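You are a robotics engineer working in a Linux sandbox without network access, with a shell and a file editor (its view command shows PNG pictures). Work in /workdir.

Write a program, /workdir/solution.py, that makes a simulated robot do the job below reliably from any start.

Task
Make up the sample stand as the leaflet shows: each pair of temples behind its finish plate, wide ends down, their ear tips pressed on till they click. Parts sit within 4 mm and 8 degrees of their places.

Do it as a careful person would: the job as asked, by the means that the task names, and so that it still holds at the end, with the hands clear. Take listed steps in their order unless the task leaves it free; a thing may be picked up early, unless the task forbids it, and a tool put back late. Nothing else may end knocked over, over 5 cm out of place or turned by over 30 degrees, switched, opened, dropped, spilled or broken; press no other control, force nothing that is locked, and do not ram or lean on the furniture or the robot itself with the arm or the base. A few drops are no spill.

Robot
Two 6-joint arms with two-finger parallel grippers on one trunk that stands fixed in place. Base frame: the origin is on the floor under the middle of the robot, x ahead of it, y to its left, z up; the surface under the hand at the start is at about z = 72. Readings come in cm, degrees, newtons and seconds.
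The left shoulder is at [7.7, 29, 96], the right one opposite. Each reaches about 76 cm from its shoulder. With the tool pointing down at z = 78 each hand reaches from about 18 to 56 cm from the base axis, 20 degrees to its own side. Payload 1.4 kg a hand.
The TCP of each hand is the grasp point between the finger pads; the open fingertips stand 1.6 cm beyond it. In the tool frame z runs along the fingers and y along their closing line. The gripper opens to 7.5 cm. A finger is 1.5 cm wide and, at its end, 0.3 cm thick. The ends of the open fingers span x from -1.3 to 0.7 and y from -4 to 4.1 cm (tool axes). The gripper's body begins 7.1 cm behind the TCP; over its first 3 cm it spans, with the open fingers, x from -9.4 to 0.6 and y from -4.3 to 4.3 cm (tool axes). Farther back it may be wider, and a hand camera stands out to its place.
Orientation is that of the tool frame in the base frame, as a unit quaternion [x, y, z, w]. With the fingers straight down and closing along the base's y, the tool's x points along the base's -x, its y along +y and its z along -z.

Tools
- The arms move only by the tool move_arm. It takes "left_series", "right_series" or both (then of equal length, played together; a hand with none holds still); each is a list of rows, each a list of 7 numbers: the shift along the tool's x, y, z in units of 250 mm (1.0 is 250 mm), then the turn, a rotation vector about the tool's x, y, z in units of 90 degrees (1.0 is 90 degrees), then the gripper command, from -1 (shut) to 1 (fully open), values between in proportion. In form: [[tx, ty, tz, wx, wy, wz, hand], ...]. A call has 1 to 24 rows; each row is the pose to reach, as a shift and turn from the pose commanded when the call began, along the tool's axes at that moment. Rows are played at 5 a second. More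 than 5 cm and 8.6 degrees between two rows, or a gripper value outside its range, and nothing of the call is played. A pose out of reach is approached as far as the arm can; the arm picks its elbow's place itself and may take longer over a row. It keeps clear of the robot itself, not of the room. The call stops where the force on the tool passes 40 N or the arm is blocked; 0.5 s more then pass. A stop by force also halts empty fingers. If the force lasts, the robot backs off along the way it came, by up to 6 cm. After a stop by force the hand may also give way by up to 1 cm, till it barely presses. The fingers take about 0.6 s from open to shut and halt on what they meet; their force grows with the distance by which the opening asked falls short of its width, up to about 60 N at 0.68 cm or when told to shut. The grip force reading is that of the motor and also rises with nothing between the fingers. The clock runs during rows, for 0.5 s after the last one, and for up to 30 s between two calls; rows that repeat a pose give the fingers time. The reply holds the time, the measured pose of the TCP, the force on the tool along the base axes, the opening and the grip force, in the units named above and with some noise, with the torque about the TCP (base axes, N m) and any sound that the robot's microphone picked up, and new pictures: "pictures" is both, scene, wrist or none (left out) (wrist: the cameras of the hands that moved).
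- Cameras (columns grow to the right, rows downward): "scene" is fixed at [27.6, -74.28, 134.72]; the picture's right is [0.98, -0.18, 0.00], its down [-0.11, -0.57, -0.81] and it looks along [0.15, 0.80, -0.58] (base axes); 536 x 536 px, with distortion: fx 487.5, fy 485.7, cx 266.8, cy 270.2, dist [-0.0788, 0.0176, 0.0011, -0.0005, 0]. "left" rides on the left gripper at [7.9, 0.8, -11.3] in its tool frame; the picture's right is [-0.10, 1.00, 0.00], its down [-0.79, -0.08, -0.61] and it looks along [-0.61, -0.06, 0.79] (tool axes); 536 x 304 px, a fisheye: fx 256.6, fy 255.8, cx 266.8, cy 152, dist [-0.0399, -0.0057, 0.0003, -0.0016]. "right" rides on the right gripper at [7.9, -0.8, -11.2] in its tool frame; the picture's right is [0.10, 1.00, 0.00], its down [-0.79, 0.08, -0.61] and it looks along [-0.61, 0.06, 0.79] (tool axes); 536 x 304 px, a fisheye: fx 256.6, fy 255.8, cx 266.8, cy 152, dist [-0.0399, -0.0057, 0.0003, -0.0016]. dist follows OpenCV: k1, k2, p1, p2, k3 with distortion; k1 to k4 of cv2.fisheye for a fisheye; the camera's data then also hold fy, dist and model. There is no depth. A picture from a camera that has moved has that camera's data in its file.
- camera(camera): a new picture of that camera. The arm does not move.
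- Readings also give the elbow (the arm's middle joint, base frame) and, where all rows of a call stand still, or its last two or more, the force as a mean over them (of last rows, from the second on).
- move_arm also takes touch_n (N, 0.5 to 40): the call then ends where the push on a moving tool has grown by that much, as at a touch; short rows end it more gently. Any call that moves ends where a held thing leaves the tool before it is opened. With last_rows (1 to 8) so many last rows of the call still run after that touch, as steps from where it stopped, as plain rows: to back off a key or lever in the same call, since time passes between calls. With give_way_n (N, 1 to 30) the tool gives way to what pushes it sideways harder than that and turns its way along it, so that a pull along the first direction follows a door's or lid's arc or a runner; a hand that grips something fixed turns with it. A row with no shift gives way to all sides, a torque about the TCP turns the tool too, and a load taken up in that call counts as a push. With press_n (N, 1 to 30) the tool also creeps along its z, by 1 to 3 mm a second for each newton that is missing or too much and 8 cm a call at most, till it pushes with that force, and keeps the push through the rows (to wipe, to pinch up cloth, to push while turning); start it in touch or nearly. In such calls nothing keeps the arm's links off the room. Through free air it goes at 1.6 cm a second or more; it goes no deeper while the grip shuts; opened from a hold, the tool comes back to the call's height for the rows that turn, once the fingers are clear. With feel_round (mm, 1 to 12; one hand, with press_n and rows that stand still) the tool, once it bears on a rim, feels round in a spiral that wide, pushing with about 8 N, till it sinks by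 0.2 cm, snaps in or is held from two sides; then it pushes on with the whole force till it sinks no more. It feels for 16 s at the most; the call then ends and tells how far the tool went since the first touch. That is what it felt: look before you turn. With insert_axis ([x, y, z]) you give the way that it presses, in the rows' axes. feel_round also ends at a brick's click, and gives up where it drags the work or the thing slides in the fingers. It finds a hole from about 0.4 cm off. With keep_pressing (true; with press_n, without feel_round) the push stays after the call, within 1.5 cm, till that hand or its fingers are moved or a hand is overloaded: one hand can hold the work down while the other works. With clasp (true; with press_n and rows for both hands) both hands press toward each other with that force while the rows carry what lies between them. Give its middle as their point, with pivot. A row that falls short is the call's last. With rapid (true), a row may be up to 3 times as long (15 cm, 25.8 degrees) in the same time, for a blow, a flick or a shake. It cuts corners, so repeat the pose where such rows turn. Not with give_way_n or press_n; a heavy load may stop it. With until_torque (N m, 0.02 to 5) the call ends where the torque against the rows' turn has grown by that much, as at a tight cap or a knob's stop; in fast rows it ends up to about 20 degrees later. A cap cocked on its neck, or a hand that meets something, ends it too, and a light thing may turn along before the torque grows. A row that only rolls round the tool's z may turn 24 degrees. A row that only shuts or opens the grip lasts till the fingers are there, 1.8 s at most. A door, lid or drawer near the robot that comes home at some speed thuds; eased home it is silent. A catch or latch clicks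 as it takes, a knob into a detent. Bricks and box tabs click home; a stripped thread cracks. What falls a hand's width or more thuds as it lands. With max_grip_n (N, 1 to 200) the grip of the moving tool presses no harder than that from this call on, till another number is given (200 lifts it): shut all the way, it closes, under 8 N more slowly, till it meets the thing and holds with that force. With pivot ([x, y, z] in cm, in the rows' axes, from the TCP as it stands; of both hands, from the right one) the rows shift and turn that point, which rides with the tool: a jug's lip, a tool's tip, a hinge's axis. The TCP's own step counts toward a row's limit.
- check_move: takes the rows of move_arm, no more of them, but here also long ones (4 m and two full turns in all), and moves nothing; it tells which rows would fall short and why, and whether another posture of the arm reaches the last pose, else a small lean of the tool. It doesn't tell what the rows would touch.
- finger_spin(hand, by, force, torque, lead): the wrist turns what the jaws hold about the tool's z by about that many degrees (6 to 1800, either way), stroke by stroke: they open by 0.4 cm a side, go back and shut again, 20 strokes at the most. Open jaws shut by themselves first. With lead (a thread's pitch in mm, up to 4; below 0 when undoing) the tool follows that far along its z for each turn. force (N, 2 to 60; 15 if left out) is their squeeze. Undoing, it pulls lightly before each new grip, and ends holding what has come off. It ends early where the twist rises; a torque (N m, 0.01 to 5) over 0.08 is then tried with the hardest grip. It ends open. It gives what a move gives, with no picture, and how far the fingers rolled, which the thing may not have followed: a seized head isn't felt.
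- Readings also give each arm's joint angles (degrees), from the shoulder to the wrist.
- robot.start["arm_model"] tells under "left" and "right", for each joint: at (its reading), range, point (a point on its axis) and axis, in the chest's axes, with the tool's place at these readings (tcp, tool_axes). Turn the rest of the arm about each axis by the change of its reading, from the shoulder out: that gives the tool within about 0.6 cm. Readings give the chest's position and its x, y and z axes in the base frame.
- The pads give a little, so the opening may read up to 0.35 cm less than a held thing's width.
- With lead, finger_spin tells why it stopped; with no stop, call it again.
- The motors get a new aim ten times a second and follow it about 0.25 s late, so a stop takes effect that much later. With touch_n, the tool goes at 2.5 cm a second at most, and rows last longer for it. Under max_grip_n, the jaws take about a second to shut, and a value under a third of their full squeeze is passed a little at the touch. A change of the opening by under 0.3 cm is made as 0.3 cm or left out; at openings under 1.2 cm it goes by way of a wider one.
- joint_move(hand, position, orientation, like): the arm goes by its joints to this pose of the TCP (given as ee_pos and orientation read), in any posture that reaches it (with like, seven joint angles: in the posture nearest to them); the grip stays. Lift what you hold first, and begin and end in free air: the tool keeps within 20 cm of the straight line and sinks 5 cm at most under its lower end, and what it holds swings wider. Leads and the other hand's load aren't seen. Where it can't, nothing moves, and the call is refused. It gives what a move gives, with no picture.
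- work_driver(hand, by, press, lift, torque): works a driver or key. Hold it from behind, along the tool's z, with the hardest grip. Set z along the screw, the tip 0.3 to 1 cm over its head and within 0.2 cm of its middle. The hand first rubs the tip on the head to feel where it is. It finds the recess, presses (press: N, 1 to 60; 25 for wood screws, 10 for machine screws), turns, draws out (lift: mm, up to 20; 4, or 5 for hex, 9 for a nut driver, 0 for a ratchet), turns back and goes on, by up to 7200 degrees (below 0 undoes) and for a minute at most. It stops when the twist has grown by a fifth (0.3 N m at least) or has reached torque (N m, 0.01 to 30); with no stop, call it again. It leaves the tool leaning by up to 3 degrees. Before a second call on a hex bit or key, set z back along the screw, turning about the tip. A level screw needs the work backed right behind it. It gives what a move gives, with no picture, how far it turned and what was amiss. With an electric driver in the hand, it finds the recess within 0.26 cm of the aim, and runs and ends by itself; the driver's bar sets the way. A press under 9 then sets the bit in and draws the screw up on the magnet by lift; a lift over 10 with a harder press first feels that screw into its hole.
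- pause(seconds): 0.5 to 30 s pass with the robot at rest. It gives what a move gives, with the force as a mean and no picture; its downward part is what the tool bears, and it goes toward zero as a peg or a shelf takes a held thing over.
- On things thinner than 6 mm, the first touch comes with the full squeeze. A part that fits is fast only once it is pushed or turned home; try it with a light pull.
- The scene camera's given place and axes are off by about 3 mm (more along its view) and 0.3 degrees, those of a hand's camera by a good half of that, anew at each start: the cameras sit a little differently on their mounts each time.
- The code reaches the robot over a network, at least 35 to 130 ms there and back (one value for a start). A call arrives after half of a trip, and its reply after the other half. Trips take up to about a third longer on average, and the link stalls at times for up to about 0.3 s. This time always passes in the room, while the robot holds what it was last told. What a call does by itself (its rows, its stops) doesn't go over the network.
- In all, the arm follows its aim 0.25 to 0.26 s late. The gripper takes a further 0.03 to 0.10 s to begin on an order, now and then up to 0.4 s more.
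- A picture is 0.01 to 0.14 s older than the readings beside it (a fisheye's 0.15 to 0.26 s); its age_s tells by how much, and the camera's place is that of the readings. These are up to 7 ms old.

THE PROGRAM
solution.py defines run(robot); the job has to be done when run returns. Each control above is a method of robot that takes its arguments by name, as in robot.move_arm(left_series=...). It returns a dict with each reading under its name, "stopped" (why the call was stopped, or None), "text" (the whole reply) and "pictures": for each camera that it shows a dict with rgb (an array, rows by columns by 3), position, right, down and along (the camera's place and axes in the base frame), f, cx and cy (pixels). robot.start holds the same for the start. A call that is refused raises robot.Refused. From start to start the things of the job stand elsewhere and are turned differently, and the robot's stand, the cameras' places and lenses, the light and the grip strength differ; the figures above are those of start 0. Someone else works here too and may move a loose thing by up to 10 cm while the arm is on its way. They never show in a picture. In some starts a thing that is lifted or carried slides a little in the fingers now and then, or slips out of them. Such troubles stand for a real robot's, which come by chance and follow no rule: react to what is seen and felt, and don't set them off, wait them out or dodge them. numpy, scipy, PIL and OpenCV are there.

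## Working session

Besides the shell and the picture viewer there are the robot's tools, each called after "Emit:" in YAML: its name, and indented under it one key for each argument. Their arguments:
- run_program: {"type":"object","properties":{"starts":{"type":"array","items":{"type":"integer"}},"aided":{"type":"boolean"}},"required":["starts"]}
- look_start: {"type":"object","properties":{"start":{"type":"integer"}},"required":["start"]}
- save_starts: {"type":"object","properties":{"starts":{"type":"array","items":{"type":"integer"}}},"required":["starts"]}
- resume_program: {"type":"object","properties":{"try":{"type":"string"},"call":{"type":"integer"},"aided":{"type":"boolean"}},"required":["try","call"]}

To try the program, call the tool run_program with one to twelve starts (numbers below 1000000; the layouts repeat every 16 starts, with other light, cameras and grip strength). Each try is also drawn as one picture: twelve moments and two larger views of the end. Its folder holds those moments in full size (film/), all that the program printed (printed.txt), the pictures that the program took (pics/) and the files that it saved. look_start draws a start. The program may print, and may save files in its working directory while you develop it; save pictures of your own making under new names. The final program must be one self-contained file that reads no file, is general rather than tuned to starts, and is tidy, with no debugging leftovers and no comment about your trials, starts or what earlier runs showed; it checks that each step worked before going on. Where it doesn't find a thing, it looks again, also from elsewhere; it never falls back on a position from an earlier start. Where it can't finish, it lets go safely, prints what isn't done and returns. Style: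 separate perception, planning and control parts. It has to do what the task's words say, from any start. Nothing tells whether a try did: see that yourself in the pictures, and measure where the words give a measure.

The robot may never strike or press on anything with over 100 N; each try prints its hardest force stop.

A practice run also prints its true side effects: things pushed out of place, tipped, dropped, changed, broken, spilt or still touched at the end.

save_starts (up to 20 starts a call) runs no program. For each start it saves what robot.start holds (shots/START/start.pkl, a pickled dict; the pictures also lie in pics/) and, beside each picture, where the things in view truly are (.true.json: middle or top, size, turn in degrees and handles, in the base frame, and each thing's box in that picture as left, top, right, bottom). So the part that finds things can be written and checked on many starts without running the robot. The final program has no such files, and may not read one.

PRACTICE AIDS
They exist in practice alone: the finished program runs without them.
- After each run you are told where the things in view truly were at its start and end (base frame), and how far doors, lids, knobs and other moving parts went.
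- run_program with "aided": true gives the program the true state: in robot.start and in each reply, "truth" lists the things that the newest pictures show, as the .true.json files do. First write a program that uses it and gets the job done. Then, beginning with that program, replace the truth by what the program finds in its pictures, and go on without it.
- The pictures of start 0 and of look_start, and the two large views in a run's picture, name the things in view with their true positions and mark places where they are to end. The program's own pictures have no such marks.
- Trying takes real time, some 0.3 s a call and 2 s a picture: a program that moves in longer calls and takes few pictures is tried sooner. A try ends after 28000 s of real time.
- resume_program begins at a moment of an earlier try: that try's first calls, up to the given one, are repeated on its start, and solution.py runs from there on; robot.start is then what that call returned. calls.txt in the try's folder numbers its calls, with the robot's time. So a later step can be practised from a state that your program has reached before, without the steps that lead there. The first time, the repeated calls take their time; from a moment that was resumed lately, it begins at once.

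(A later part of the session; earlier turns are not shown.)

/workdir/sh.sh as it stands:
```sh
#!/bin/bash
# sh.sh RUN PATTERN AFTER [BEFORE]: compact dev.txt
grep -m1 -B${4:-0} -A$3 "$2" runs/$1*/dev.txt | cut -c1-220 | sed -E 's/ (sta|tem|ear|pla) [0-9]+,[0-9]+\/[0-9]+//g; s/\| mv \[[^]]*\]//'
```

```bash
cd /workdir; cat src/50_hand.py
```

```text
# ======================================================================================
# Control: what a hand can do
# ======================================================================================

HOVER = 0.45
PRESSES = (14, 18, 22)
WIGGLE = [(1.2 * np.cos(k), 1.2 * np.sin(k), -min(2 + k / 2, 5, 12 - k / 2), 0, 0, 0.15 * np.sin(1.7 * k)) for k in range(22)]
SLIDE = np.array([0.15, 0.03, 0.15, 0.5, 3, 1])


class Hand:
    """An arm with its gripper and camera, steered by what the cameras see."""

    def __init__(self, robot, world, side):
        self.robot, self.world, self.side = robot, world, side
        self.arm, self.tool = Arm(robot, world, side), world.tools[side]
        self.other = self.load = self.grasp = None
        self.vantages = []  # from where it has watched the other hand's present load

    def picture(self):
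        """A picture taken with the arm at rest."""
        eye = (forward(self.side, self.arm.joints) @ CAMERA_MOUNT[self.side])[:3, 3]
        for _ in range(4):
            data = self.robot.camera(camera=self.side)["pictures"][self.side]
            drift, eye = np.linalg.norm(data["position"] - eye), np.array(data["position"])
            if drift < 0.075:
                break
            self.robot.pause(seconds=0.5)
        return self.world.receive(self.side, data)

    def look(self, *subjects, picture=None):
        """Improves the belief with a picture. Gives the support for the first subject, if that is in view."""
        try:
            return self.world.track(picture or self.picture(), subjects).get(subjects[0])
        except Gone:
            self.world.belief.doubt(self.tool, [0.5] * 6)
            return self.world.track(self.picture(), subjects, (30, 10, 3)).get(subjects[0])

    def expect(self, part, *others, picture=None):
        support = self.look(part, *others, picture=picture)
        if support and support.count >= 15 and support.mean < 0.1:
            raise Trouble(f"the {part} is not to be seen where it should be")

    def joints_to(self, place):
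        joints = self.world.joints_to(self.side, place)
        if joint_room(joints) < 0.5:
            raise Trouble(f"the {self.side} hand does not reach that far")
        return joints

    def way_to(self, joints):
        room, opening = Room(self.world, self.side), self.tool.opening
        alone = Room(self.world, self.side, alone=True).clearance(joints, opening, self.load)
        if room.clearance(joints, opening, self.load) < min(alone, 2.4) - 0.01:
            return None
        return route(room, self.arm.joints, joints, opening, self.load)

    def travel(self, joints):
        """Goes to joint angles through free air; the other hand makes room if it has to."""
        way = self.way_to(joints)
        if not way and not self.other.load:
            self.other.arm.follow(self.other.way_to(PARK[self.other.side]) or [[self.other.arm.joints]])
            way = self.way_to(joints)
        if not way:
            raise Trouble(f"the {self.side} hand has no free way")
        self.arm.follow(way)

    def line(self, place, speed=1.2):
        way = line_to(self.world, self.side, self.tool.world, place)
        if not way:
            raise Trouble(f"the {self.side} hand does not reach that far")
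        self.arm.follow([way], speed)

    def motions(self, joints, point):
        """How a degree at each joint shifts a point of the tool and turns the tool."""
        joints = joints + self.tool.offsets
        return jacobian(self.side, joints, apply(forward(self.side, joints), point))

    def settle(self, place, point, within, axes=np.eye(3), tries=4):
        """Brings the tool to a pose, so that a point of it is within the given distances of its own, along axes."""
        joints = self.joints_to(place)
        motions = self.motions(joints, point)
        motions[:3] = axes.T @ motions[:3]
        self.arm.home_in(joints, motions / np.array([[*within, 2, 2, 2.5]]).T, tries)

    def back_off(self, height):
        """Rises straight up, as far as that is free and within reach."""
        room, opening = Room(self.world, self.side), self.tool.opening
        room.floor = TABLE
        least = min(room.clearance(self.arm.joints, opening), 0.5) - 0.2
        for rise in np.arange(height, 0, -1):
            way = line_to(self.world, self.side, self.tool.world, raised(self.tool.world, rise))
            if way and joint_room(way[-1]) > 3 and all(room.clearance(joints, opening) > least for joints in way):
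                return self.arm.follow([way], 1.5)

    def come_down(self, place, grasp, subjects):
        """Brings the open fingers from above to a pose, which is a function of what is seen of the subjects."""
        self.grasp = grasp
        self.arm.set_opening(grasp.opening)
        self.travel(self.joints_to(raised(place(), grasp.depth + 1.2)))
        self.expect(*subjects)
        self.settle(raised(place(), grasp.depth + 0.9), PAD, (0.15, 0.15, 0.5))
        self.expect(*subjects)
        self.line(place())
        self.expect(*subjects)

    def pick(self, part, grasp):
        """Takes a part out of its seat."""
        seat = part.seat
        self.come_down(lambda: part.world @ grasp.tool, grasp, [part, *self.world.expect_changes_at(seat)])
        for _ in range(4):
            miss = np.abs(apply(inverse(part.world), apply(self.tool.world, PAD)) - apply(grasp.tool, PAD))
            if (miss < (0.15, 0.15, 0.22)).all():
                break
            self.settle(part.world @ grasp.tool, PAD, (0.08, 0.08, 0.15))
            self.expect(part)
        self.arm.set_opening(0)
        if not self.grips(grasp):
            self.arm.set_opening(grasp.opening)
            raise Trouble(f"the fingers missed the {part}")
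        self.load = part
        self.world.take_into(part, self.tool)
        self.other.vantages.clear()
        self.line(raised(self.tool.world, seat.depth + 2.1), 1)
        self.world.loosen(seat.fixture)
        self.allow_for_slide(1)
        self.expect(part)

    def straighten(self, tip, cage):
        """Brings a leaning ear tip back to its place, by closing the fingers loosely round it."""
        offset = inverse(upright_place(tip)) @ resting_place(tip) @ cage.tool
        subjects = [tip, *self.world.expect_changes_at(tip.seat)]

        def place():
            return upright_place(tip) @ offset

        self.come_down(place, cage, subjects)
        for _ in range(4):
            if abs(apply(inverse(self.tool.world) @ place(), PAD)[1]) < 0.05:
                break
            self.settle(place(), PAD, (0.3, 0.04, 0.3), place()[:3, :3])
            self.expect(*subjects)
        self.arm.set_opening(cage.span)
        self.arm.set_opening(cage.opening)
        self.world.stand_in(tip.parent, tip.parent.seat)
        self.line(raised(self.tool.world, cage.depth + 1.2))

    def grips(self, grasp):
        return max(grasp.span - 0.4, 0.04) < self.tool.opening < grasp.span + 0.3

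    def check_grip(self):
        if not self.grips(self.grasp):
            raise Trouble(f"the {self.lose_load()} has left the fingers")

    def lose_load(self):
        part, self.load = self.load, None
        part.local, part.parent, part.lost = part.world, None, True
        return part

    def set_aside(self):
        """Lets go of the held part on a free spot of the table."""
        joints = spot_on_table(Room(self.world, self.side, alone=True), self.load)
        if joints is None:
            raise Trouble(f"there is no room for the {self.load}")
        self.travel(joints)
        self.arm.set_opening(self.grasp.opening)
        self.lose_load()

    def allow_for_slide(self, share):
        self.check_grip()
        self.world.belief.doubt_about(self.load, self.tool.world @ pose(PAD), share * SLIDE)

    def vantage_on(self, points, subjects, rival, row):
        """Joint angles from which its camera sees points from another side than a rival eye, or None."""
        return vantage(Room(self.world, self.side), points, subjects, rival, row, self.vantages)

    def watch_from(self, joints):
        """Goes to a vantage. Tells whether it got there."""
        if self.arm.opening < 7.5:
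            self.arm.set_opening(7.5)
        way = joints is not None and self.way_to(joints)
        if way:
            self.arm.follow(way)
            self.vantages.append(self.world.cameras[self.side].world[:3, 3])
        return bool(way)

    def let_go(self, seat):
        self.arm.set_opening(self.grasp.opening)
        self.world.settle_into(self.load, seat)
        self.load = None
        self.world.loosen(seat.fixture)

    def leave(self, part):
        """Rises from a part that it has let go, and makes sure that this stays."""
        self.line(raised(self.tool.world, self.grasp.depth + 1.2))
        self.expect(*part.stack)

    def slide_stand(self, grip, path):
        """Takes the empty stand by its upper tier and slides it through poses."""
        stand = self.world.stand
        self.arm.set_opening(7.5)
        self.travel(self.joints_to(raised(stand.world @ grip, 4)))
        self.look(stand)
        self.line(raised(stand.world @ grip, 1.5))
        self.look(stand)
        self.line(stand.world @ grip, 0.7)
        self.settle(stand.world @ grip, PAD, (0.3, 0.3, 0.15))
        try:
            self.arm.set_opening(0)
            if abs(self.tool.opening - 2 * ROW) > 0.5:
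                raise Trouble("the fingers missed the stand")
            self.arm.follow([[self.joints_to(place @ grip) for place in path[1:]]], 1.5)
        finally:
            self.arm.set_opening(7.5)
            stand.found = stand.known = False
        self.back_off(16)


class Fitting:
    """Puts a held part into a seat, watched by both hands' cameras."""

    def __init__(self, hand, seat, facing):
        self.hand, self.seat, self.facing = hand, seat, facing
        self.world, self.arm, self.part = hand.world, hand.arm, hand.load
        self.temple = seat.frame if isinstance(seat.frame, Part) else None
        self.neighbours, self.watched = [], False

    def above(self, height, offset=(0, 0)):
        """The tool's pose with the part upright and its foot at a height over the mouth."""
        foot = apply(self.seat.world, (*offset, self.seat.depth + height))
        return pose(foot, self.seat.fixture.world[:3, :3]) @ self.facing @ inverse(self.part.local)

    @property
    def foot(self):
        """Where the part's foot is, from the middle of the mouth."""
        return apply(inverse(self.seat.world), self.part.world[:3, 3]) - self.seat.depth * Z

    def call_watcher(self):
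        """Has the other hand come and watch the seat. For a temple, and after a miss, it first looks from elsewhere."""
        seat, other, world = self.seat, self.hand.other, self.world
        heights = np.linspace(-2.5, 3, 8) if self.temple else np.linspace(0.2, 3, 6)
        points = apply(seat.world, np.outer(seat.depth + heights, Z))
        vantage_across = functools.partial(other.vantage_on, points, [self.part, self.temple], row=seat.world[:3, 0])
        self.neighbours = world.expect_changes_at(seat)
        self.hand.allow_for_slide(1)
        joints = vantage_across(world.cameras[self.hand.side].world[:3, 3])
        if joints is not None and (self.temple or other.vantages):
            world.fit(self.hand.picture(), [self.part])
            if other.watch_from(vantage_across((world.tool_at(other.side, joints) @ CAMERA_MOUNT[other.side])[:3, 3])):
                other.look(self.part, *self.neighbours)
        self.watched = other.watch_from(joints)
        if self.watched and self.temple:
            other.look(self.part, *self.neighbours)

    def look(self):
        """Looks with both cameras; the part may have slid a little."""
        self.hand.allow_for_slide(0.1)
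        picture = self.hand.picture()
        self.world.fit(picture, [self.part])
        if self.watched:
            self.hand.other.look(self.part, *self.neighbours)
        self.hand.expect(self.part, *self.neighbours, picture=picture)

    def run(self):
        hand = self.hand
        hand.travel(hand.joints_to(self.above(2)))
        self.call_watcher()
        self.look()
        for scatter in (0, 0.04, 0.1):
            hand.line(self.above(HOVER + 0.4))
            self.look()
            self.hover(self.world.belief.random.normal(0, scatter, 2))
            if self.dip():
                break
            if self.foot[2] < -0.6:
                raise Trouble(f"the {self.part} went past its place")
            hand.line(raised(hand.tool.world, 0.8 - self.foot[2]))
            if self.temple:
                self.world.stand_in(self.temple, self.temple.seat)
                self.look()
        else:
            raise Trouble(f"the {self.part} did not go in")
        if self.temple:
            self.press_on()
        else:
            self.push_home()
        hand.let_go(self.seat)
        hand.leave(self.part)

    def hover(self, offset):
        """Comes to rest over the mouth, so that lowering the shoulder alone leads into it."""
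        for attempt in range(9):
            goal = self.hand.joints_to(self.above(-0.05, offset))
            motions = self.hand.motions(goal, self.part.local[:3, 3])
            goal[1] += HOVER / motions[2, 1]
            motions[:2] -= np.outer(motions[:2, 1] / motions[2, 1], motions[2])
            scale = motions / np.array([[0.06, 0.06, 0.3] + [1.5 if self.part.kind is PLATE else 2.5] * 3]).T
            if np.linalg.norm(scale @ (goal - self.arm.joints)) < 1.35 + 0.12 * attempt:
                return
            self.arm.home_in(goal, scale)
            self.look()

    def dip(self):
        """Lowers the shoulder, and wiggles a plate that stays on the rim. Tells whether the foot went into the mouth."""
        rate = self.hand.motions(self.arm.joints, self.part.local[:3, 3])[2, 1]
        for beyond in (0.75, 1.0, 1.2):
            self.arm.follow([[self.arm.joints - np.eye(6)[1] * (self.foot[2] + beyond) / rate]])
            if self.foot[2] < -0.55:
                break
        if self.part.kind is PLATE and self.foot[2] > -0.45:
            self.arm.press(self.part.world[:3, 3], WIGGLE)
        if self.temple:
            self.world.belief.doubt(self.temple, (0, 0, 0, 1, 0.3, 0))
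        self.look()
        if self.foot[2] < -0.35:
            return self.temple or np.linalg.norm(self.foot[:2]) < 0.3
        if not self.temple:
            self.world.rest_on(self.part, self.seat)
        return False

    def push_home(self):
        for beyond in (0.1, 0.6, 1.0):
            self.hand.line(self.above(-self.seat.depth - beyond), 0.7)
            self.look()
            if self.foot[2] < min(0.3 + 0.3 * beyond - self.seat.depth, -0.5):
                return
        raise Trouble(f"the {self.part} does not go home")

    def upright(self, rise):
        """The tool's pose with the held ear tip at a height over its place on an upright temple."""
        return raised(self.temple.seat.world @ self.seat.local @ self.facing @ inverse(self.part.local), rise)

    def press_on(self):
        """Brings the temple upright by the held ear tip, and presses that on till it clicks."""
        hand, temple, tip = self.hand, self.temple, self.part
        self.arm.sounds.clear()
        hand.line(raised(hand.tool.world, min(-1.1 - self.foot[2], 0)), 0.6)
        hand.line(self.upright(0.5), 0.5)
        hand.settle(self.upright(0.4), tip.local[:3, 3], (0.1, 0.1, 0.3), tries=3)
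        hand.line(self.upright(-1.1), 0.5)
        if (hand.tool.world - self.upright(0))[2, 3] < -0.5:
            raise Trouble(f"the {tip} went past its temple")
        for force in PRESSES:
            if "snap" not in "".join(self.arm.sounds):
                self.arm.press(temple.world[:3, 3], np.outer((0.3, 0.6, 1, 1, 1, 0.6, 0.2), (0, 0, -force, 0, 0, 0)))
        if "snap" not in "".join(self.arm.sounds):
            raise Trouble(f"the {tip} did not click")
```

```bash
cd /workdir; for s in 80 81 85 86 87 88 89 90 91 92 93 95; do echo "== $s"; grep -h -i -E "failed|DROP|Setback|mishap" runs/032_start$s/dev.txt runs/032_start$s/printed.txt | cut -c1-150 | head -12; done
```

```text
== 80
Giving up: too many attempts failed
Giving up: too many attempts failed
== 81
Giving up: too many attempts failed
Giving up: too many attempts failed
== 85
== 86
Giving up: too many attempts failed
Giving up: too many attempts failed
== 87
== 88
== 89
== 90
== 91
== 92
== 93
== 95
Giving up: too many attempts failed
Giving up: too many attempts failed
```

```bash
cd /workdir; for s in 80 81 85 86 87 88 89 90 91 92 93 95; do echo "== $s"; grep -h -E "Trying again" runs/032_start$s/dev.txt | cut -c14-100 | uniq -c | head -10; done; python fin.py 032 | cut -c1-260
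```

```text
== 80
      8  the black temple did not go in
== 81
      1  the black temple went past its place
      1  the black temple did not go in
      1  the brown ear tip did not go in
      1  the left arm fell short
      7  the right arm fell short
== 85
      1  the parts in the plate rack can't be made out
      1  not found: plate rack
      1  stopped in row 3 (right hand): the held thing left the tool; the commanded pose is now
== 86
      1  the nickel temple did not go in
      1  the right arm fell short
      7  the left arm fell short
      1  the brown ear tip went past its place
== 87
      4  the black temple did not go in
== 88
      2  the right hand does not reach that far
      1  the red ear tip went past its temple
      3  stopped in row 3 (right hand): the held thing left the tool; the commanded pose is now
== 89
== 90
      3  the left arm fell short
      1  the brown ear tip did not go in
      1  the blue ear tip went past its temple
== 91
      1  the left arm fell short
== 92
      1  the parts in the temple rack can't be made out
      1  the stand is not where it was
      1  the red ear tip went past its temple
== 93
== 95
     16  the parts in the ear tip rack can't be made out
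runs/032_start80
  temple  -0,-0,-0/0  -0, 0,-0/0  -0,-2,-0/3  -1, 2,-0/3   4,-2,23/1
     tip 
   plate 
runs/032_start81
  temple  -1, 1,-0/3  -1,-4,-0/3  -0, 2,-0/3  -1,-0,-0/0  -1,-1,-0/0  -1, 3,-0/3  -1, 3,-0/3  -1,-2,-0/3
     tip  -1, 3,0/3  -1,-7,0/3  -0, 4,0/3
   plate  -1,-2,-0/0  -0,-1,-0/0  -0,-0,-0/0   0, 1,-0/0
runs/032_start85
  temple  -0,-1,-0/1  -0,-1,-0/0  -0,-1,-0/1   0,-1,-0/1  -1, 0,-0/0  -1,-1,-0/1  -0, 0,-0/0  -1, 1,-0/2
     tip  -0,-2,0/1  -0,-1,0/0  -0,-1,0/1  -0, 5,0/3  -0, 4,0/3
   plate   0,-1,-0/0  -0,-1,-0/0  -0,-0,-0/0   0, 0,-0/0
runs/032_start86
  temple  -1,-1,-0/0  -0,-1,-0/0  -0,-2,-0/3  -0,-1,-0/0  -0, 1,-0/2  -0, 0,-0/0  -0, 2,-0/3   0, 3,-0/3
     tip 
   plate 
runs/032_start87
  temple  -1,-1,-0/1  -1, 2,-0/2  -1, 1,-0/2   0,-1,-0/0  -1,-0,-0/0  -1,-1,-0/1  -1, 0,-0/2  -1,-2,-0/1
     tip  -1,-2,0/1  -1, 3,0/2  -1, 2,0/2
   plate  -0,-0,-0/0  -1, 1,-0/4  -0,-1,-0/0  -0,-2,-0/0
runs/032_start88
  temple  -0,-1,-0/1  -0,-1,-0/1   0,-0,-0/0   0,-0,-0/0  -1, 1,-0/1  -2,-0,-0/1  -1, 0,-0/1  -0, 0,-0/0
     tip  -0,-2,0/1  -0,-2,0/1  -0,-1,0/0   0,-0,0/0
   plate   0,-1,-0/0  -0, 0,-0/0  -0,-0,-0/0   0, 0,-0/0
runs/032_start89
  temple   0,-1,-0/1  -0, 1,-0/1   0, 1,-0/1   0, 1,-0/1   0, 1,-0/0   0, 1,-0/2  -0, 0,-0/1  -0,-2,-0/2
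     tip  -0,-2,0/1  -1, 3,0/1  -0, 3,0/1   0, 5,0/3
   plate  -1, 1,-0/0  -1, 0,-0/0   0, 0,-0/0   0,-1,-0/0
runs/032_start90
  temple   0,-1,-0/1  -1,-1,-0/1   0,-1,-0/1  -0, 1,-0/1  -0,-2,-0/1  -0,-2,-0/1   0, 1,-0/2  -0,-2,-0/1
     tip   0,-2,0/1  -0,-2,0/1  -1,-2,0/1
   plate  -1, 0,-0/0  -1,-0,-0/0  -0,-0,-0/0   0, 0,-0/0
runs/032_start91
  temple   0,-1,-0/1   1, 2,-0/1   1, 1,-0/2   0, 2,-0/2   0,-1,-0/1   0,-1,-0/1   1,-1,-0/1   1,-1,-0/0
     tip   1,-2,0/1  -0, 3,0/1   1, 3,0/2
   plate   0, 1,-0/0   1, 0,-0/0   0, 0,-0/0   1,-0,-0/0
runs/032_start92
  temple  -0,-2,-0/1  -0,-2,-0/1  -0,-1,-0/1   0,-1,-0/1   0,-2,-0/1  -1,-1,-0/1  -0, 1,-0/1  -0, 1,-0/2
     tip  -0,-3,0/1  -0,-2,0/1  -0,-2,0/1   0,-2,0/1
   plate  -1,-1,-0/0  -0,-1,-0/0  -0,-0,-0/0   0,-1,-0/0
runs/032_start93
  temple  -0,-2,-0/1  -0,-2,-0/1  -0, 1,-0/1   0,-2,-0/1  -0,-1,-0/1   0, 1,-0/2  -0,-1,-0/2   0, 3,-0/1
     tip  -0,-3,0/1   0,-3,0/1  -0, 2,0/1
   plate   0,-1,-0/0  -1,-1,-0/0  -1, 0,-0/0  -1, 0,-0/0
runs/032_start95
  temple 
     tip 
   plate 
```

```bash
cd /workdir; cat src/24_world.py
```

```text
# ======================================================================================
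# Perception: the things of the job
# ======================================================================================

TABLE = 72.0
FINISHES = ("gold", "nickel", "copper", "black")
TIP_FOR = dict(zip(FINISHES, ("brown", "blue", "green", "red")))
COLUMN = dict(zip(FINISHES, (-10.8, -3.6, 3.6, 10.8)))
ROW = 2.6
LOWER_TIER, UPPER_TIER = 2.8, 3.8
STAND_SIZE = (29.2, 10.4)
BEVEL = 0.15  # the stand's lowest strip lies in its own shadow
STAND_SHAPE = Prism([(-5.2, BEVEL), (5.2, BEVEL), (5.2, UPPER_TIER), (0, UPPER_TIER), (0, LOWER_TIER), (-5.2, LOWER_TIER)],
                    29.2, [[0, 1, 4, 5], [1, 2, 3, 4]])
LEAFLET_SHAPE = Prism([(0, 0), (15, 0), (15, 25.8)], 42.4, spacing=0.8, padding=1.2)
RACK_FLOOR = 1.2
TIP_DEPTH = 2.45
SWAY_LIMIT = 0.31
PAD = np.array([-0.3, 0, 0.5])
EIGHT_HOLES = list(itertools.product((-4.8, -1.6, 1.6, 4.8), (-2, 2)))


class Trouble(Exception):
    """A step did not work."""


class Gone(Trouble):
    """Fixtures are not where they were."""

    def __init__(self, fixtures):
        super().__init__(f"the {fixtures[0]} is not where it was")
        self.fixtures = fixtures


class Kind:
    """One kind of part and its rack. A part's frame is at the middle of its lower end."""

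    def __init__(self, name, shape, size, colours, rack, holes, play):
        self.name, self.shape, self.colours, self.holes, self.play = name, shape, colours, holes, play
        self.width, self.thickness, self.length = size
        self.rack_size = rack
        self.facings = [np.eye(4), HALF_TURN] if isinstance(shape, Rod) else [np.eye(4)]


TEMPLE = Kind("temple", Rod([(0, 0.3, 0.1), (6.2, 0.27, 0.1), (7.3, 0.19, 0.1), (10.2, 0.18, 0.1), (10.4, 0.07, 0.05)], 5),
              (0.6, 0.2, 10.4), 2 * FINISHES, (13.35, 8.05, 3.1), EIGHT_HOLES, (0.03, 0.03, 0.01, 1.8, 0.4, 2))
TIP = Kind("ear tip", Rod([(0, 0.37, 0.27), (2.4, 0.39, 0.28), (4.2, 0.5, 0.35), (4.8, 0.49, 0.35), (5.3, 0.35, 0.25),
                           (5.55, 0.12, 0.09)], 2.5),
           (1.0, 0.7, 5.6), 2 * tuple(TIP_FOR.values()), (13.4, 8.05, 2.45), EIGHT_HOLES, (0.02, 0.02, 0.01, 0.5, 0.5, 1))
PLATE = Kind("plate", block(4, 0.3, 3.2, spacing=0.25), (4.0, 0.3, 3.2), FINISHES, (12.5, 8.05, 1.85),
             list(itertools.product((-2.7, 2.7), (-2, 2))), (0.02, 0.02, 0.01, 0.7, 0.1, 0.4))
KINDS = (TEMPLE, TIP, PLATE)


class Fixture(Frame):
    """A thing that stands on the table: the stand, a rack or the leaflet."""

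    def __init__(self, belief, name, shape, colour, kind=None):
        super().__init__(belief, np.eye(4), None, shape, colour)
        self.name, self.kind = name, kind
        self.found = self.known = False

    def __str__(self):
        return self.name


class Seat:
    """A place for a part: its pose when home, how far that lies below the mouth, and the colour that belongs there."""

    def __init__(self, kind, frame, position, depth, colour=None):
        self.kind, self.frame, self.local, self.depth, self.colour = kind, frame, pose(position), depth, colour

    @property
    def world(self):
        return self.frame.world @ self.local

    @property
    def fixture(self):
        return self.frame.lineage()[-1]


@functools.cache
def tip_seat(temple):
    return Seat(TIP, temple, (0, 0, TEMPLE.length - TIP_DEPTH), TIP_DEPTH, TIP_FOR[temple.colour])


class Part(Frame):
    def __init__(self, belief, seat, colour):
        super().__init__(belief, seat.local, seat.frame, seat.kind.shape, colour)
        self.kind, self.seat, self.lost = seat.kind, seat, False
        belief.doubt(self, self.kind.play)

    @property
    def found(self):
        return not self.lost and all(link.found for link in self.lineage() if isinstance(link, Fixture))

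    @property
    def stack(self):
        """The part, and the one that it sits on."""
        return [link for link in self.lineage() if isinstance(link, Part)]

    def __str__(self):
        return f"{self.colour} {self.kind.name}"


def upright_place(tip):
    """An ear tip's pose on a temple that stands straight in its slot."""
    return tip.parent.seat.world @ tip.seat.local


def sway(tip):
    """How far an ear tip's middle lies behind its place, as its temple leans in the slot."""
    return apply(inverse(upright_place(tip)) @ tip.world, TIP.length / 2 * Z)[1]


@functools.cache
def solids_at(tenths):
    return [Solid(piece) for piece in gripper_pieces(tenths / 10)]


def gripper_solids(opening):
    return solids_at(round(10 * opening))


class World:
    """What is known of the arms, the stand, the racks and the parts."""

    def __init__(self):
        self.belief = belief = Belief()
        self.tools, self.cameras, self.greys, self.seen_from = {}, {}, {}, {}
        for side in SIDES:
            tool = self.tools[side] = ToolFrame(belief, side, Frame(belief, np.eye(4)))
            tool.shape = OpenFingers()
            self.cameras[side] = Frame(belief, CAMERA_MOUNT[side], tool)
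            belief.doubt(tool.parent, (2, 0.7, 1, 0, 0, 0))
            belief.doubt(tool, (0.8, 1.3, 1.3, 3.5, 1.5, 2.3))
            belief.doubt(self.cameras[side], [0.16] * 6)
        for tool in self.tools.values():
            self.read_joints(tool.side, np.array([5, 25, 85, 70, 90, 0.0]))
            tcp = np.tile(tool.world[:3, 3], (3, 1))
            belief.observe(belief.sensitivity(tool, None, tcp, np.eye(3)), np.zeros(3), 0.6)
        self.stand = Fixture(belief, "stand", STAND_SHAPE, "tan")
        self.leaflet = Fixture(belief, "leaflet", LEAFLET_SHAPE, "white")
        self.racks = {kind: Fixture(belief, kind.name + " rack", block(*kind.rack_size, foot=0.04), "grey", kind) for kind in KINDS}
        self.fixtures = [self.stand, *self.racks.values(), self.leaflet]
        self.seats = [Seat(kind, rack, (x, y, RACK_FLOOR), kind.rack_size[2] - RACK_FLOOR)
                      for kind, rack in self.racks.items() for x, y in kind.holes]
        colours = itertools.chain(*(kind.colours for kind in KINDS))
        self.parts = [Part(belief, seat, colour) for seat, colour in zip(self.seats, colours)]
        for finish, x in COLUMN.items():
            self.seats += [Seat(TEMPLE, self.stand, (x + offset, ROW, 2.0), UPPER_TIER - 2.0, finish) for offset in (-1.6, 1.6)]
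            self.seats.append(Seat(PLATE, self.stand, (x, -ROW, 2.0), LOWER_TIER - 2.0, finish))

    @property
    def things(self):
        """The fixtures and parts whose places are known."""
        return [thing for thing in self.fixtures + self.parts if thing.found]

    def part_in(self, seat):
        return next((part for part in self.parts if part.seat is seat), None)

    def free_seats(self, kind):
        return [seat for seat in self.seats if seat.kind is kind and not self.part_in(seat)]

    def contents(self, fixture):
        return [part for part in self.parts if fixture in part.lineage()]

    def read_joints(self, side, joints):
        self.tools[side].joints = joints
        self.tools[side].correct(np.zeros(6))

    def joints_to(self, side, place):
        """The joint readings at which the tool truly has this pose, or None."""
        tool = self.tools[side]
        joints = joints_for(side, inverse(tool.parent.world) @ place)
        return None if joints is None else joints - tool.offsets

    def tool_at(self, side, joints):
        tool = self.tools[side]
        return tool.parent.world @ forward(side, joints + tool.offsets)

    def screens(self, camera):
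        """Everything that can hide an edge: owner, pose, solids and margin."""
        screens = [(thing, thing.world, thing.shape.solids, 0.08) for thing in self.things]
        for side, tool in self.tools.items():
            own = side == camera
            screens.append((tool, tool.world, gripper_solids(tool.opening)[:7 if own else None], 0.12 if own else 0.4))
        return screens

    def pixels(self, picture, points):
        return picture.project(apply(inverse(self.cameras[picture.name].world), points))

    def in_sight(self, picture, points, margin, but=()):
        """Which points the picture shows, if anything but the given owners can hide them."""
        shown = picture.inside(self.pixels(picture, points))
        for owner, place, solids, _ in self.screens(picture.name):
            if owner not in but:
                local = apply(inverse(place), np.vstack([self.cameras[picture.name].world[:3, 3], points[shown]]))
                shown[shown] = ~np.any([solid.hides(local[0], local[1:], margin) for solid in solids], 0)
        return shown

    def colours_at(self, picture, points):
        return picture.at(self.pixels(picture, points)[:, None])[:, 0] if len(points) else np.zeros((0, 3))

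    def balance(self, picture):
        """Takes the table's grey as the measure of the picture's colours."""
        points = np.array(list(itertools.product(np.arange(32, 72, 1.5), np.arange(-30, 33, 1.5), [TABLE])))
        picture.grey = self.greys.get(picture.name, picture.grey)
        colours = self.colours_at(picture, points[self.in_sight(picture, points, 0.4)])
        greyish = colours[(np.abs(colours) < (0.5, 0.12, 0.12)).all(1)]
        if len(greyish) > 15:
            picture.grey = self.greys[picture.name] = picture.grey + np.median(greyish, 0)

    def receive(self, side, data):
        """Makes a picture ready for fitting, and allows for the arms' travel since the last one."""
        picture = Picture(side, data)
        self.read_joints(side, joints_for(side, picture.stated_pose @ inverse(CAMERA_MOUNT[side])))
        for tool in self.tools.values():
            travel = np.abs(tool.joints - self.seen_from.get(tool.side, tool.joints)).max()
            self.seen_from[tool.side] = tool.joints
            self.belief.doubt(tool, [min(0.03 + min(0.2 * travel, 0.04) + 0.008 * travel, 0.3)] * 6)
            self.belief.doubt(tool.parent, [min(0.01 + 0.003 * travel, 0.12)] * 3 + [0] * 3)
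        self.balance(picture)
        return picture

    def fit(self, picture, frames, widths=(22, 5), screens=None):
        """Fits frames to a picture. Gives the support for each one in view."""
        gained, support = 0, {}
        for widest in widths:
            error, gained, support = self.belief.match(picture, self.cameras[picture.name], frames,
                                                       self.screens(picture.name) if screens is None else screens, widest)
            self.belief.correct(error)
        self.belief.covariance -= gained
        return support

    def calibrate_mount(self, picture):
        """Finds how the camera sits on its hand from the open fingers."""
        self.fit(picture, [self.tools[picture.name]], (12, 3), [])

    def landmarks(self):
        """The stand, the racks, and the parts that stand in them without much play."""
        fixtures = [fixture for fixture in self.fixtures if fixture.found and fixture is not self.leaflet]
        return fixtures + [part for part in self.parts if part.kind is not TEMPLE and part.parent in fixtures and part.parent.known]

    def track(self, picture, subjects=(), widths=(22, 5)):
        """Fits landmarks and subjects to a picture and gives their support.

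        Where a fixture near by is not borne out, nothing is taken from the picture.
        """
        before = self.belief.snapshot()
        support = self.fit(picture, list(dict.fromkeys([*self.landmarks(), *subjects])), widths)
        eye = self.cameras[picture.name].world[:3, 3]
        gone = [fixture for fixture in self.fixtures if fixture in support and support[fixture].count > 90
                and support[fixture].mean < 0.17 and np.linalg.norm(fixture.world[:3, 3] - eye) < 35]
        if gone:
            self.belief.restore(before)
            raise Gone(gone)
        return support

    def loosen(self, fixture):
        """Allows for a fixture having been nudged."""
        self.belief.doubt(fixture, (0.06, 0.06, 0, 0, 0, 0.2))

    def expect_changes_at(self, seat):
        """Allows for what may have happened around a seat since it was last seen. Gives the parts there."""
        self.loosen(seat.fixture)
        near = [part for part in self.contents(seat.fixture) if np.linalg.norm((part.world - seat.world)[:2, 3]) < (11 if seat.kind is TIP else 5.8)]
        for part in near:
            self.stand_in(part, part.seat, turn_of(part.local) / 2)
        return sorted(near, key=lambda part: np.linalg.norm((part.world - seat.world)[:2, 3]))

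    def take_into(self, part, tool):
        """Has a part ride with a hand, midway between the fingers that have shut on it."""
        self.belief.doubt(part, part.kind.play)
        self.belief.reparent(part, tool)
        part.seat = None
        self.centre_between_fingers(part)

    def centre_between_fingers(self, part):
        tool = part.parent
        point = apply(part.world, [apply(inverse(part.local), PAD)[2] * Z])
        gap = -apply(inverse(tool.world), point)[:, 1]
        self.belief.observe(self.belief.sensitivity(part, tool, point, tool.world[None, :3, 1]), gap, 0.05)

    def rest_on(self, part, seat):
        """Takes in that a held part's foot has come down on the rim of a seat."""
        foot = part.world[None, :3, 3]
        gap = seat.depth - 0.03 - apply(inverse(seat.world), foot)[:, 2]
        self.belief.observe(self.belief.sensitivity(part, seat.frame, foot, Z[None]), gap, 0.06)

    def settle_into(self, part, seat):
        """Takes a part to stand in a seat from now on, leaning as it was last seen."""
        rotation = seat.frame.world[:3, :3].T @ part.world[:3, :3]
        lean = turn_of(rotation @ about(2, 180 * (rotation[0, 0] < 0)))
        limit = 2 * np.array(part.kind.play[3:])
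        self.stand_in(part, seat, np.clip(lean, -limit, limit))

    def stand_in(self, part, seat, lean=(0, 0, 0)):
        """Takes a part to stand in a seat, with all the play that it has there."""
        part.local, part.parent, part.seat = seat.local @ pose(rotation=turn(lean)), seat.frame, seat
        self.belief.forget(part, part.kind.play)
```

```bash
cd /workdir; cat src/40_control.py; cat src/26_search.py | sed -n '/^def colour_agreement/,$p'
```

```text
# ======================================================================================
# Control
# ======================================================================================

# Friction makes a moving joint trail its aim, and weight makes it sag. A joint stays put under a
# short pulse of its aim up to a threshold (first row: downward in angle), and follows a share of the rest.
LAG = np.array([0.38, 0.2, 0.39, 0.68, 0.75, 0.63])
LAG_PER_LEVER = np.array([0, 0.027, 0.015, 0.02, 0, 0])
SAG = np.array([0, 0.05, 0.05, 0, 0, 0])
PULSE_THRESHOLD = np.array([[1.45, 1.8, 1.85, 1.9, 0.75, 1.25], [1.45, 1.35, 1.3, 1.4, 0.9, 1.3]])  # in lags
PULSE_SHARE = np.array([0.27, 0.65, 0.8, 0.65, 0.27, 0.37])
SMALLEST_STEP = np.array([0.1, 0.3, 0.15, 0.15, 0.05, 0.08])
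LARGEST_PULSE = np.array([0.4, 0.9, 0.8, 0.8, 0.45, 0.5])
STEP_SCATTER = np.array([0.13, 0.22, 0.14, 0.14, 0.05, 0.09])
STIFFNESS = np.radians([80, 80, 80, 10, 10, 10])  # N m for each degree


class Arm:
    """Moves one arm in joint angles, making up for its friction."""

    def __init__(self, robot, world, side):
        self.robot, self.world, self.side = robot, world, side
        self.tool = world.tools[side]
        self.threshold = PULSE_THRESHOLD.copy()
        self.opening = 7.5
        self.sounds = []
        self.take_in(robot.start)
        self.aim = self.tool.joints

    @property
    def joints(self):
        return self.tool.joints

    def take_in(self, reply):
        side = self.side
        self.sounds.append(str(reply.get("heard", "")))
        read = pose(reply[side + "_ee_pos"], Rotation.from_quat(reply[side + "_orientation"]).as_matrix())
        joints = np.delete(reply[side + "_joint angles"], 2)
        tool = forward(side, joints)
        gap = np.r_[read[:3, 3] - tool[:3, 3], turn_of(read @ inverse(tool))]
        weights = np.array([60] * 3 + [12] * 3)
        model = np.vstack([weights[:, None] * jacobian(side, joints, tool[:3, 3]), 20 * np.eye(6)])
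        self.world.read_joints(side, joints + np.linalg.lstsq(model, np.r_[weights * gap, np.zeros(6)], rcond=None)[0])
        self.tool.opening = max(reply[side + "_grip_width"], 0)

    def lag(self, joints):
        """How far each joint trails its aim; friction grows with the weight that a joint bears."""
        levers = np.degrees(jacobian(self.side, joints, forward(self.side, joints)[:3, 3])[2])
        return LAG + LAG_PER_LEVER * np.abs(levers)

    def anchor(self):
        """Commands the pose that the arm has, so that its aim is known."""
        self.aim = np.clip(self.joints, JOINT_RANGE[:, 0] + 1, JOINT_RANGE[:, 1] - 1)
        place = forward(self.side, self.aim)
        self.take_in(self.robot.joint_move(hand=self.side, position=place[:3, 3].tolist(),
                                           orientation=Rotation.from_matrix(place[:3, :3]).as_quat().tolist()))

    def play(self, aims):
        """Sends rows of joint aims, putting in more where they lie too far apart."""
        rows, last, swing = [], self.aim, self.joints[0]
        for aim in np.clip(aims, JOINT_RANGE[:, 0] - (0, 0, 5, 0, 0, 0), JOINT_RANGE[:, 1]):
            move = inverse(forward(self.side, last)) @ forward(self.side, aim)
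            count = int(max(np.linalg.norm(move[:3, 3]) / 4.7, np.linalg.norm(turn_of(move)) / 8.2)) + 1
            rows += list(np.linspace(last, aim, count + 1)[1:])
            last = aim
        batches = np.array_split(rows, int(np.ceil(len(rows) / 24)))
        for batch in batches:
            back = inverse(forward(self.side, self.aim))
            moves = [back @ forward(self.side, aim) for aim in batch]
            series = [np.r_[move[:3, 3] / 25, turn_of(move) / 90, self.opening / 3.75 - 1].tolist() for move in moves]
            reply = self.robot.move_arm(**{self.side + "_series": series})
            self.take_in(reply)
            self.aim = batch[-1]
            if reply["stopped"] or "out of reach" in reply["text"]:
                self.aim = self.joints
                raise Trouble(reply["stopped"] or f"the {self.side} arm fell short")
        if np.abs(np.array(rows)[:, 0] - swing).max() < LAG[0] / 2:
            self.tool.correct(np.r_[swing - self.joints[0], np.zeros(5)])  # the first motor only moved within its backlash

    def follow(self, legs, speed=3.8):
        """Moves along legs of joint way points, speed cm a row at most, and comes to rest at the end of each."""
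        path = [self.joints]
        for leg in legs:
            path += list(paced(self.side, np.array([path[-1], *leg]), speed))
        aims, resting, way = [], path[0].copy(), np.zeros(6)
        for joints in path[1:]:
            lag = self.lag(joints)
            moved = np.abs(joints - resting) > 0.2 * lag
            way = np.where(moved, np.sign(joints - resting), way)
            resting = np.where(moved, joints, resting)
            aims.append(joints + way * lag - SAG)
        self.play(aims + [aims[-1]] * 2 + [path[-1] - SAG])

    def step(self, change):
        """A small move: held aims for the joints that go far, pulses for the others."""
        start, way, lag = self.joints, np.sign(change), self.lag(self.joints)
        far = np.abs(change) > LARGEST_PULSE
        index = (way > 0).astype(int), np.arange(6)
        held = change + way * lag
        pulse = way * lag * self.threshold[index] + change / PULSE_SHARE
        rows = [0 * change, np.where(far, held, pulse)] + [np.where(far, held, change)] * (3 if far.any() else 0) + [change]
        self.play(start - SAG + rows)
        missed = way * (change - (self.joints - start))
        self.threshold[index] += np.where(far, 0, np.clip(0.4 * missed / PULSE_SHARE, -0.2, 0.2) / lag)
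        self.threshold = np.clip(self.threshold, 0.7 * PULSE_THRESHOLD, 1.35 * PULSE_THRESHOLD)

    def home_in(self, goal, scale, tries=6):
        """Steps until scale @ (goal - joints) is under 1 in size. Gives that size."""
        for attempt in range(tries + 1):
            gap = scale @ (goal - self.joints)
            if np.linalg.norm(gap) < 1 or attempt == tries:
                break
            change = best_step(scale, gap)
            if not change.any():
                break
            self.step(change)
        return np.linalg.norm(gap)

    def rest(self, rows=2):
        self.play([self.joints - SAG] * rows)

    def set_opening(self, opening, rows=3):
        self.opening = opening
        self.rest(rows if opening else 6)

    def press(self, point, loads):
        """Pushes at a point with one load after another: force (N), then torque (N m)."""
        start, lag = self.joints, self.lag(self.joints)
        levers = jacobian(self.side, start + self.tool.offsets, apply(inverse(self.tool.parent.world), point))
        levers[:3] = np.degrees(levers[:3]) / 100
        wind_ups = np.asarray(loads) @ levers / STIFFNESS
        with contextlib.suppress(Trouble):  # a long wind-up ends the call as a blocked arm
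            self.play(start - SAG + wind_ups + np.clip(2 * wind_ups, -lag, lag))
        self.rest()


def paced(side, points, speed):
    """Rows of joint angles through way points. They start and stop gently, so that the arm does not swing."""
    places = [forward(side, q) for q in points]
    moves = [inverse(a) @ b for a, b in zip(places, places[1:])]
    lengths = [max(np.linalg.norm(move[:3, 3]), np.linalg.norm(turn_of(move)) / 1.9, np.abs(change).max() / 2.5) + 1e-6
               for move, change in zip(moves, np.diff(points, axis=0))]
    along = np.r_[0, np.cumsum(lengths)]
    pace = np.convolve(np.ones(int(np.ceil(along[-1] / speed))), (0.7, 1, 1, 0.7))
    stations = np.cumsum(pace) / pace.sum() * along[-1]
    return np.column_stack([np.interp(stations, along, angles) for angles in points.T])


def best_step(scale, gap):
    """The joint step that is expected to leave the least of a scaled gap; few joints scatter less."""
    best, least = np.zeros(6), gap @ gap
    for chosen in itertools.product((False, True), repeat=6):
        chosen = np.array(chosen)
        columns = scale[:, chosen]
        change = np.zeros(6)
        change[chosen] = np.linalg.solve(columns.T @ columns + 0.05 * np.eye(chosen.sum()), columns.T @ gap)
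        change = np.sign(change) * np.maximum(np.abs(change), SMALLEST_STEP)
        scatter = chosen * (0.6 * STEP_SCATTER + 0.1 * np.minimum(np.abs(change), 1))
        cost = ((gap - scale @ change) ** 2).sum() + ((scale * scatter) ** 2).sum()
        if cost < least:
            best, least = change, cost
    return best

def colour_agreement(world, picture, rack):
    """For each part in view in a rack, how well its colour fits."""
    fits = [(part, colour_fit(world, picture, part)) for part in world.contents(rack)]
    return [fit[part.colour] for part, fit in fits if fit]


def slot_darkness(world, picture):
    """How much darker the stand is at its plate slots than at the same places on the other tier."""
    shades = []
    for y, z in ((-ROW, LOWER_TIER), (ROW, UPPER_TIER)):
        points = apply(world.stand.world, [(x + step, y, z) for x in COLUMN.values() for step in (-0.7, 0, 0.7)])
        points = points[world.in_sight(picture, points, 0.03, [world.stand])]
        across = [world.colours_at(picture, points + step * world.stand.world[:3, 1])[:, 0] for step in np.arange(-0.6, 0.7, 0.15)]
        shades.append(np.mean(np.max(across, 0) - np.min(across, 0)) if len(points) else 0)
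    return shades[0] - shades[1]


def fit_from(world, picture, fixture, place):
    """Takes a fixture to be seen at about this pose and fits it. Gives its support."""
    belief, camera = world.belief, world.cameras[picture.name]
    if not fixture.found:
        fixture.local, fixture.found = place, True
        belief.forget(fixture, (8, 8, 0, 0, 0, 15))
    half = fixture.shape.solids[0].points[:, 0].max()
    ends = np.repeat([(-half, 0, 0), (half, 0, 0)], 2, 0)
    sight = unit(apply(place, ends[::2]) - camera.world[:3, 3])
    level = unit(np.cross(sight, Z))
    across = np.stack([level, np.cross(sight, level)], 1).reshape(4, 3)
    gaps = ((apply(place, ends) - apply(fixture.world, ends)) * across).sum(1)
    belief.observe(belief.sensitivity(fixture, camera, apply(fixture.world, ends), across), gaps, 0.3 + 0.07 * half)
    return world.fit(picture, [fixture], (30, 10, 3)).get(fixture)


def conviction(world, picture, fixture, support):
    """How well a fitted fixture agrees with the picture; from 1 on it counts as found."""
    if fixture is world.leaflet:
        return min(support.mean / 0.6, support.count / 55)
    if fixture is world.stand:
        shown = support.mean > 0.5 and support.count > 200
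        return shown * (support.mean / 0.5 if fixture.known else slot_darkness(world, picture) / 0.15)
    if not fixture.known:
        name_colours(world, picture, fixture)
    colours = np.mean(colour_agreement(world, picture, fixture) or [0 if world.contents(fixture) else 0.7])
    return (support.count > 100 and colours >= 0.6) * support.mean * colours / 0.33


def locate(world, picture, fixture):
    """Searches a picture for a fixture. Tells whether it was found."""
    belief = world.belief
    before = best = belief.snapshot()
    bar = 1
    for place in candidates(world, picture, fixture):
        support = fit_from(world, picture, fixture, place)
        score = conviction(world, picture, fixture, support) if support else 0
        if score > bar:
            best, bar = belief.snapshot(), score
        belief.restore(before)
    belief.restore(best)
    return bar > 1
```

```bash
cd /workdir; ./sh.sh 032_start80 "PLACE black" 42 8
```

```text
[170 260s] placed [1.65 0.09 0.09] cpu 49
[170 260s] PICK black temple left hand, yaw 90, pitch 56, depth 5.2
  173 l  88/25 88/25 77/33 T-e [-0.   0.4  0. ] tilt 2(1) z 73.2
  175 l  86/24 86/24 77/33 T-e [0.  0.5 0. ] tilt 2(0) z 73.2
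  177 l  79/33 79/33 64/19 T-e [ 0.7 -1.   0.1] tilt 2(2) z 73.2
  182 l  75/33 T-e [ 0.8 -1.   0.2] tilt 2(2) z 73.2
  185 l  63/33 T-e [0.4 0.6 0.7] tilt 2(4) z 77.2
[185 287s] picked w 0.32 off [ 0.52  0.03 -0.43] [-0.69  4.22 -0.06]
[185 287s] PLACE black temple stand [12.4  2.6  2. ] black
  193 r  76/24 T-e [-0.1 -0.7 -0.5] tilt 2(1) z 77.2
  193 l  74/34 T-e [ 2.6 -3.2  0.6] tilt 2(2) z 77.2
  196 r  71/24 T-e [ 2.4 -2.4 -0.3] tilt 0(1) z 76.2
  196 l  72/34 T-e [ 3.  -2.9  0.5] tilt 0(1) z 76.2
  200 r  75/24 T-e [ 3.4 -3.4 -0.2] tilt 1(1) z 76.3
  200 l  73/34 T-e [ 3.1 -3.2  0.4] tilt 1(1) z 76.3
   hover [0. 0.] foot [0.12 0.11 0.46]
   q [ 48.  64.  55.  12. 131.  30.]
  205 r  68/23 T-e [ 3.7 -3.2  1.4] tilt 1(1) z 75.8
  205 l  67/33 T-e [ 3.8 -3.3  0.8] tilt 1(1) z 75.8
   dip False foot [ 0.03  0.09 -0.07]
  209 r  68/23 T-e [ 3.1 -3.2  0.2] tilt 0(1) z 76.1
  209 l  67/34 T-e [ 3.4 -4.  -0.8] tilt 0(1) z 76.1
  212 r  74/24 T-e [ 2.9 -2.9  0.1] tilt 1(0) z 76.1
  212 l  73/34 T-e [ 3.5 -3.3  0.4] tilt 1(0) z 76.1
   hover [-0.07  0.03] foot [0.04 0.1  0.26]
   q [ 48.  64.  55.  12. 131.  29.]
  217 r  73/22 T-e [ 3.5 -3.8  1.4] tilt 1(0) z 75.8
  217 l  70/33 T-e [ 3.5 -3.7  0.8] tilt 1(0) z 75.8
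   dip False foot [ 0.03  0.15 -0.07]
  221 r  73/22 T-e [ 3.6 -3.5  0.5] tilt 1(1) z 75.8
  221 l  73/33 T-e [ 4.1 -3.8  1.4] tilt 1(1) z 75.8
  225 r  75/23 T-e [ 3.6 -3.8  0.1] tilt 0(0) z 76.2
  225 l  71/34 T-e [ 3.7 -3.9  0.4] tilt 0(0) z 76.2
  228 r  75/23 T-e [ 4.1 -4.3  0.7] tilt 1(0) z 76.3
  228 l  71/34 T-e [ 4.2 -4.3  1.2] tilt 1(0) z 76.3
   hover [-0.08  0.09] foot [0.06 0.17 0.38]
   q [ 48.  65.  54.  12. 132.  29.]
  233 r  70/22 T-e [ 3.6 -4.2  1.4] tilt 0(0) z 75.8
  233 l  72/33 T-e [ 3.7 -4.2  0.8] tilt 0(0) z 75.8
   dip False foot [-0.01  0.16 -0.07]
Trying again: the black temple did not go in
[238 360s] PLACE black temple stand [12.4  2.6  2. ] black
  242 r  80/24 T-e [ 2.1 -2.7  0. ] tilt 3(3) z 77.2
[242 365s] NO VANTAGE right
  243 l  71/33 T-e [ 3.2 -3.7  1. ] tilt 3(3) z 77.2
  245 l  75/34 T-e [ 4.3 -3.2  0.8] tilt 1(0) z 76.2
  248 l  72/34 T-e [ 3.6 -3.1  0.2] tilt 1(1) z 76.2
   hover [0. 0.] foot [0.14 0.01 0.38]
   q [ 48.  65.  53.  14. 132.  32.]
  252 l  74/33 T-e [ 3.8 -3.3  0.6] tilt 1(1) z 75.8
   dip False foot [ 0.11  0.01 -0.05]
```

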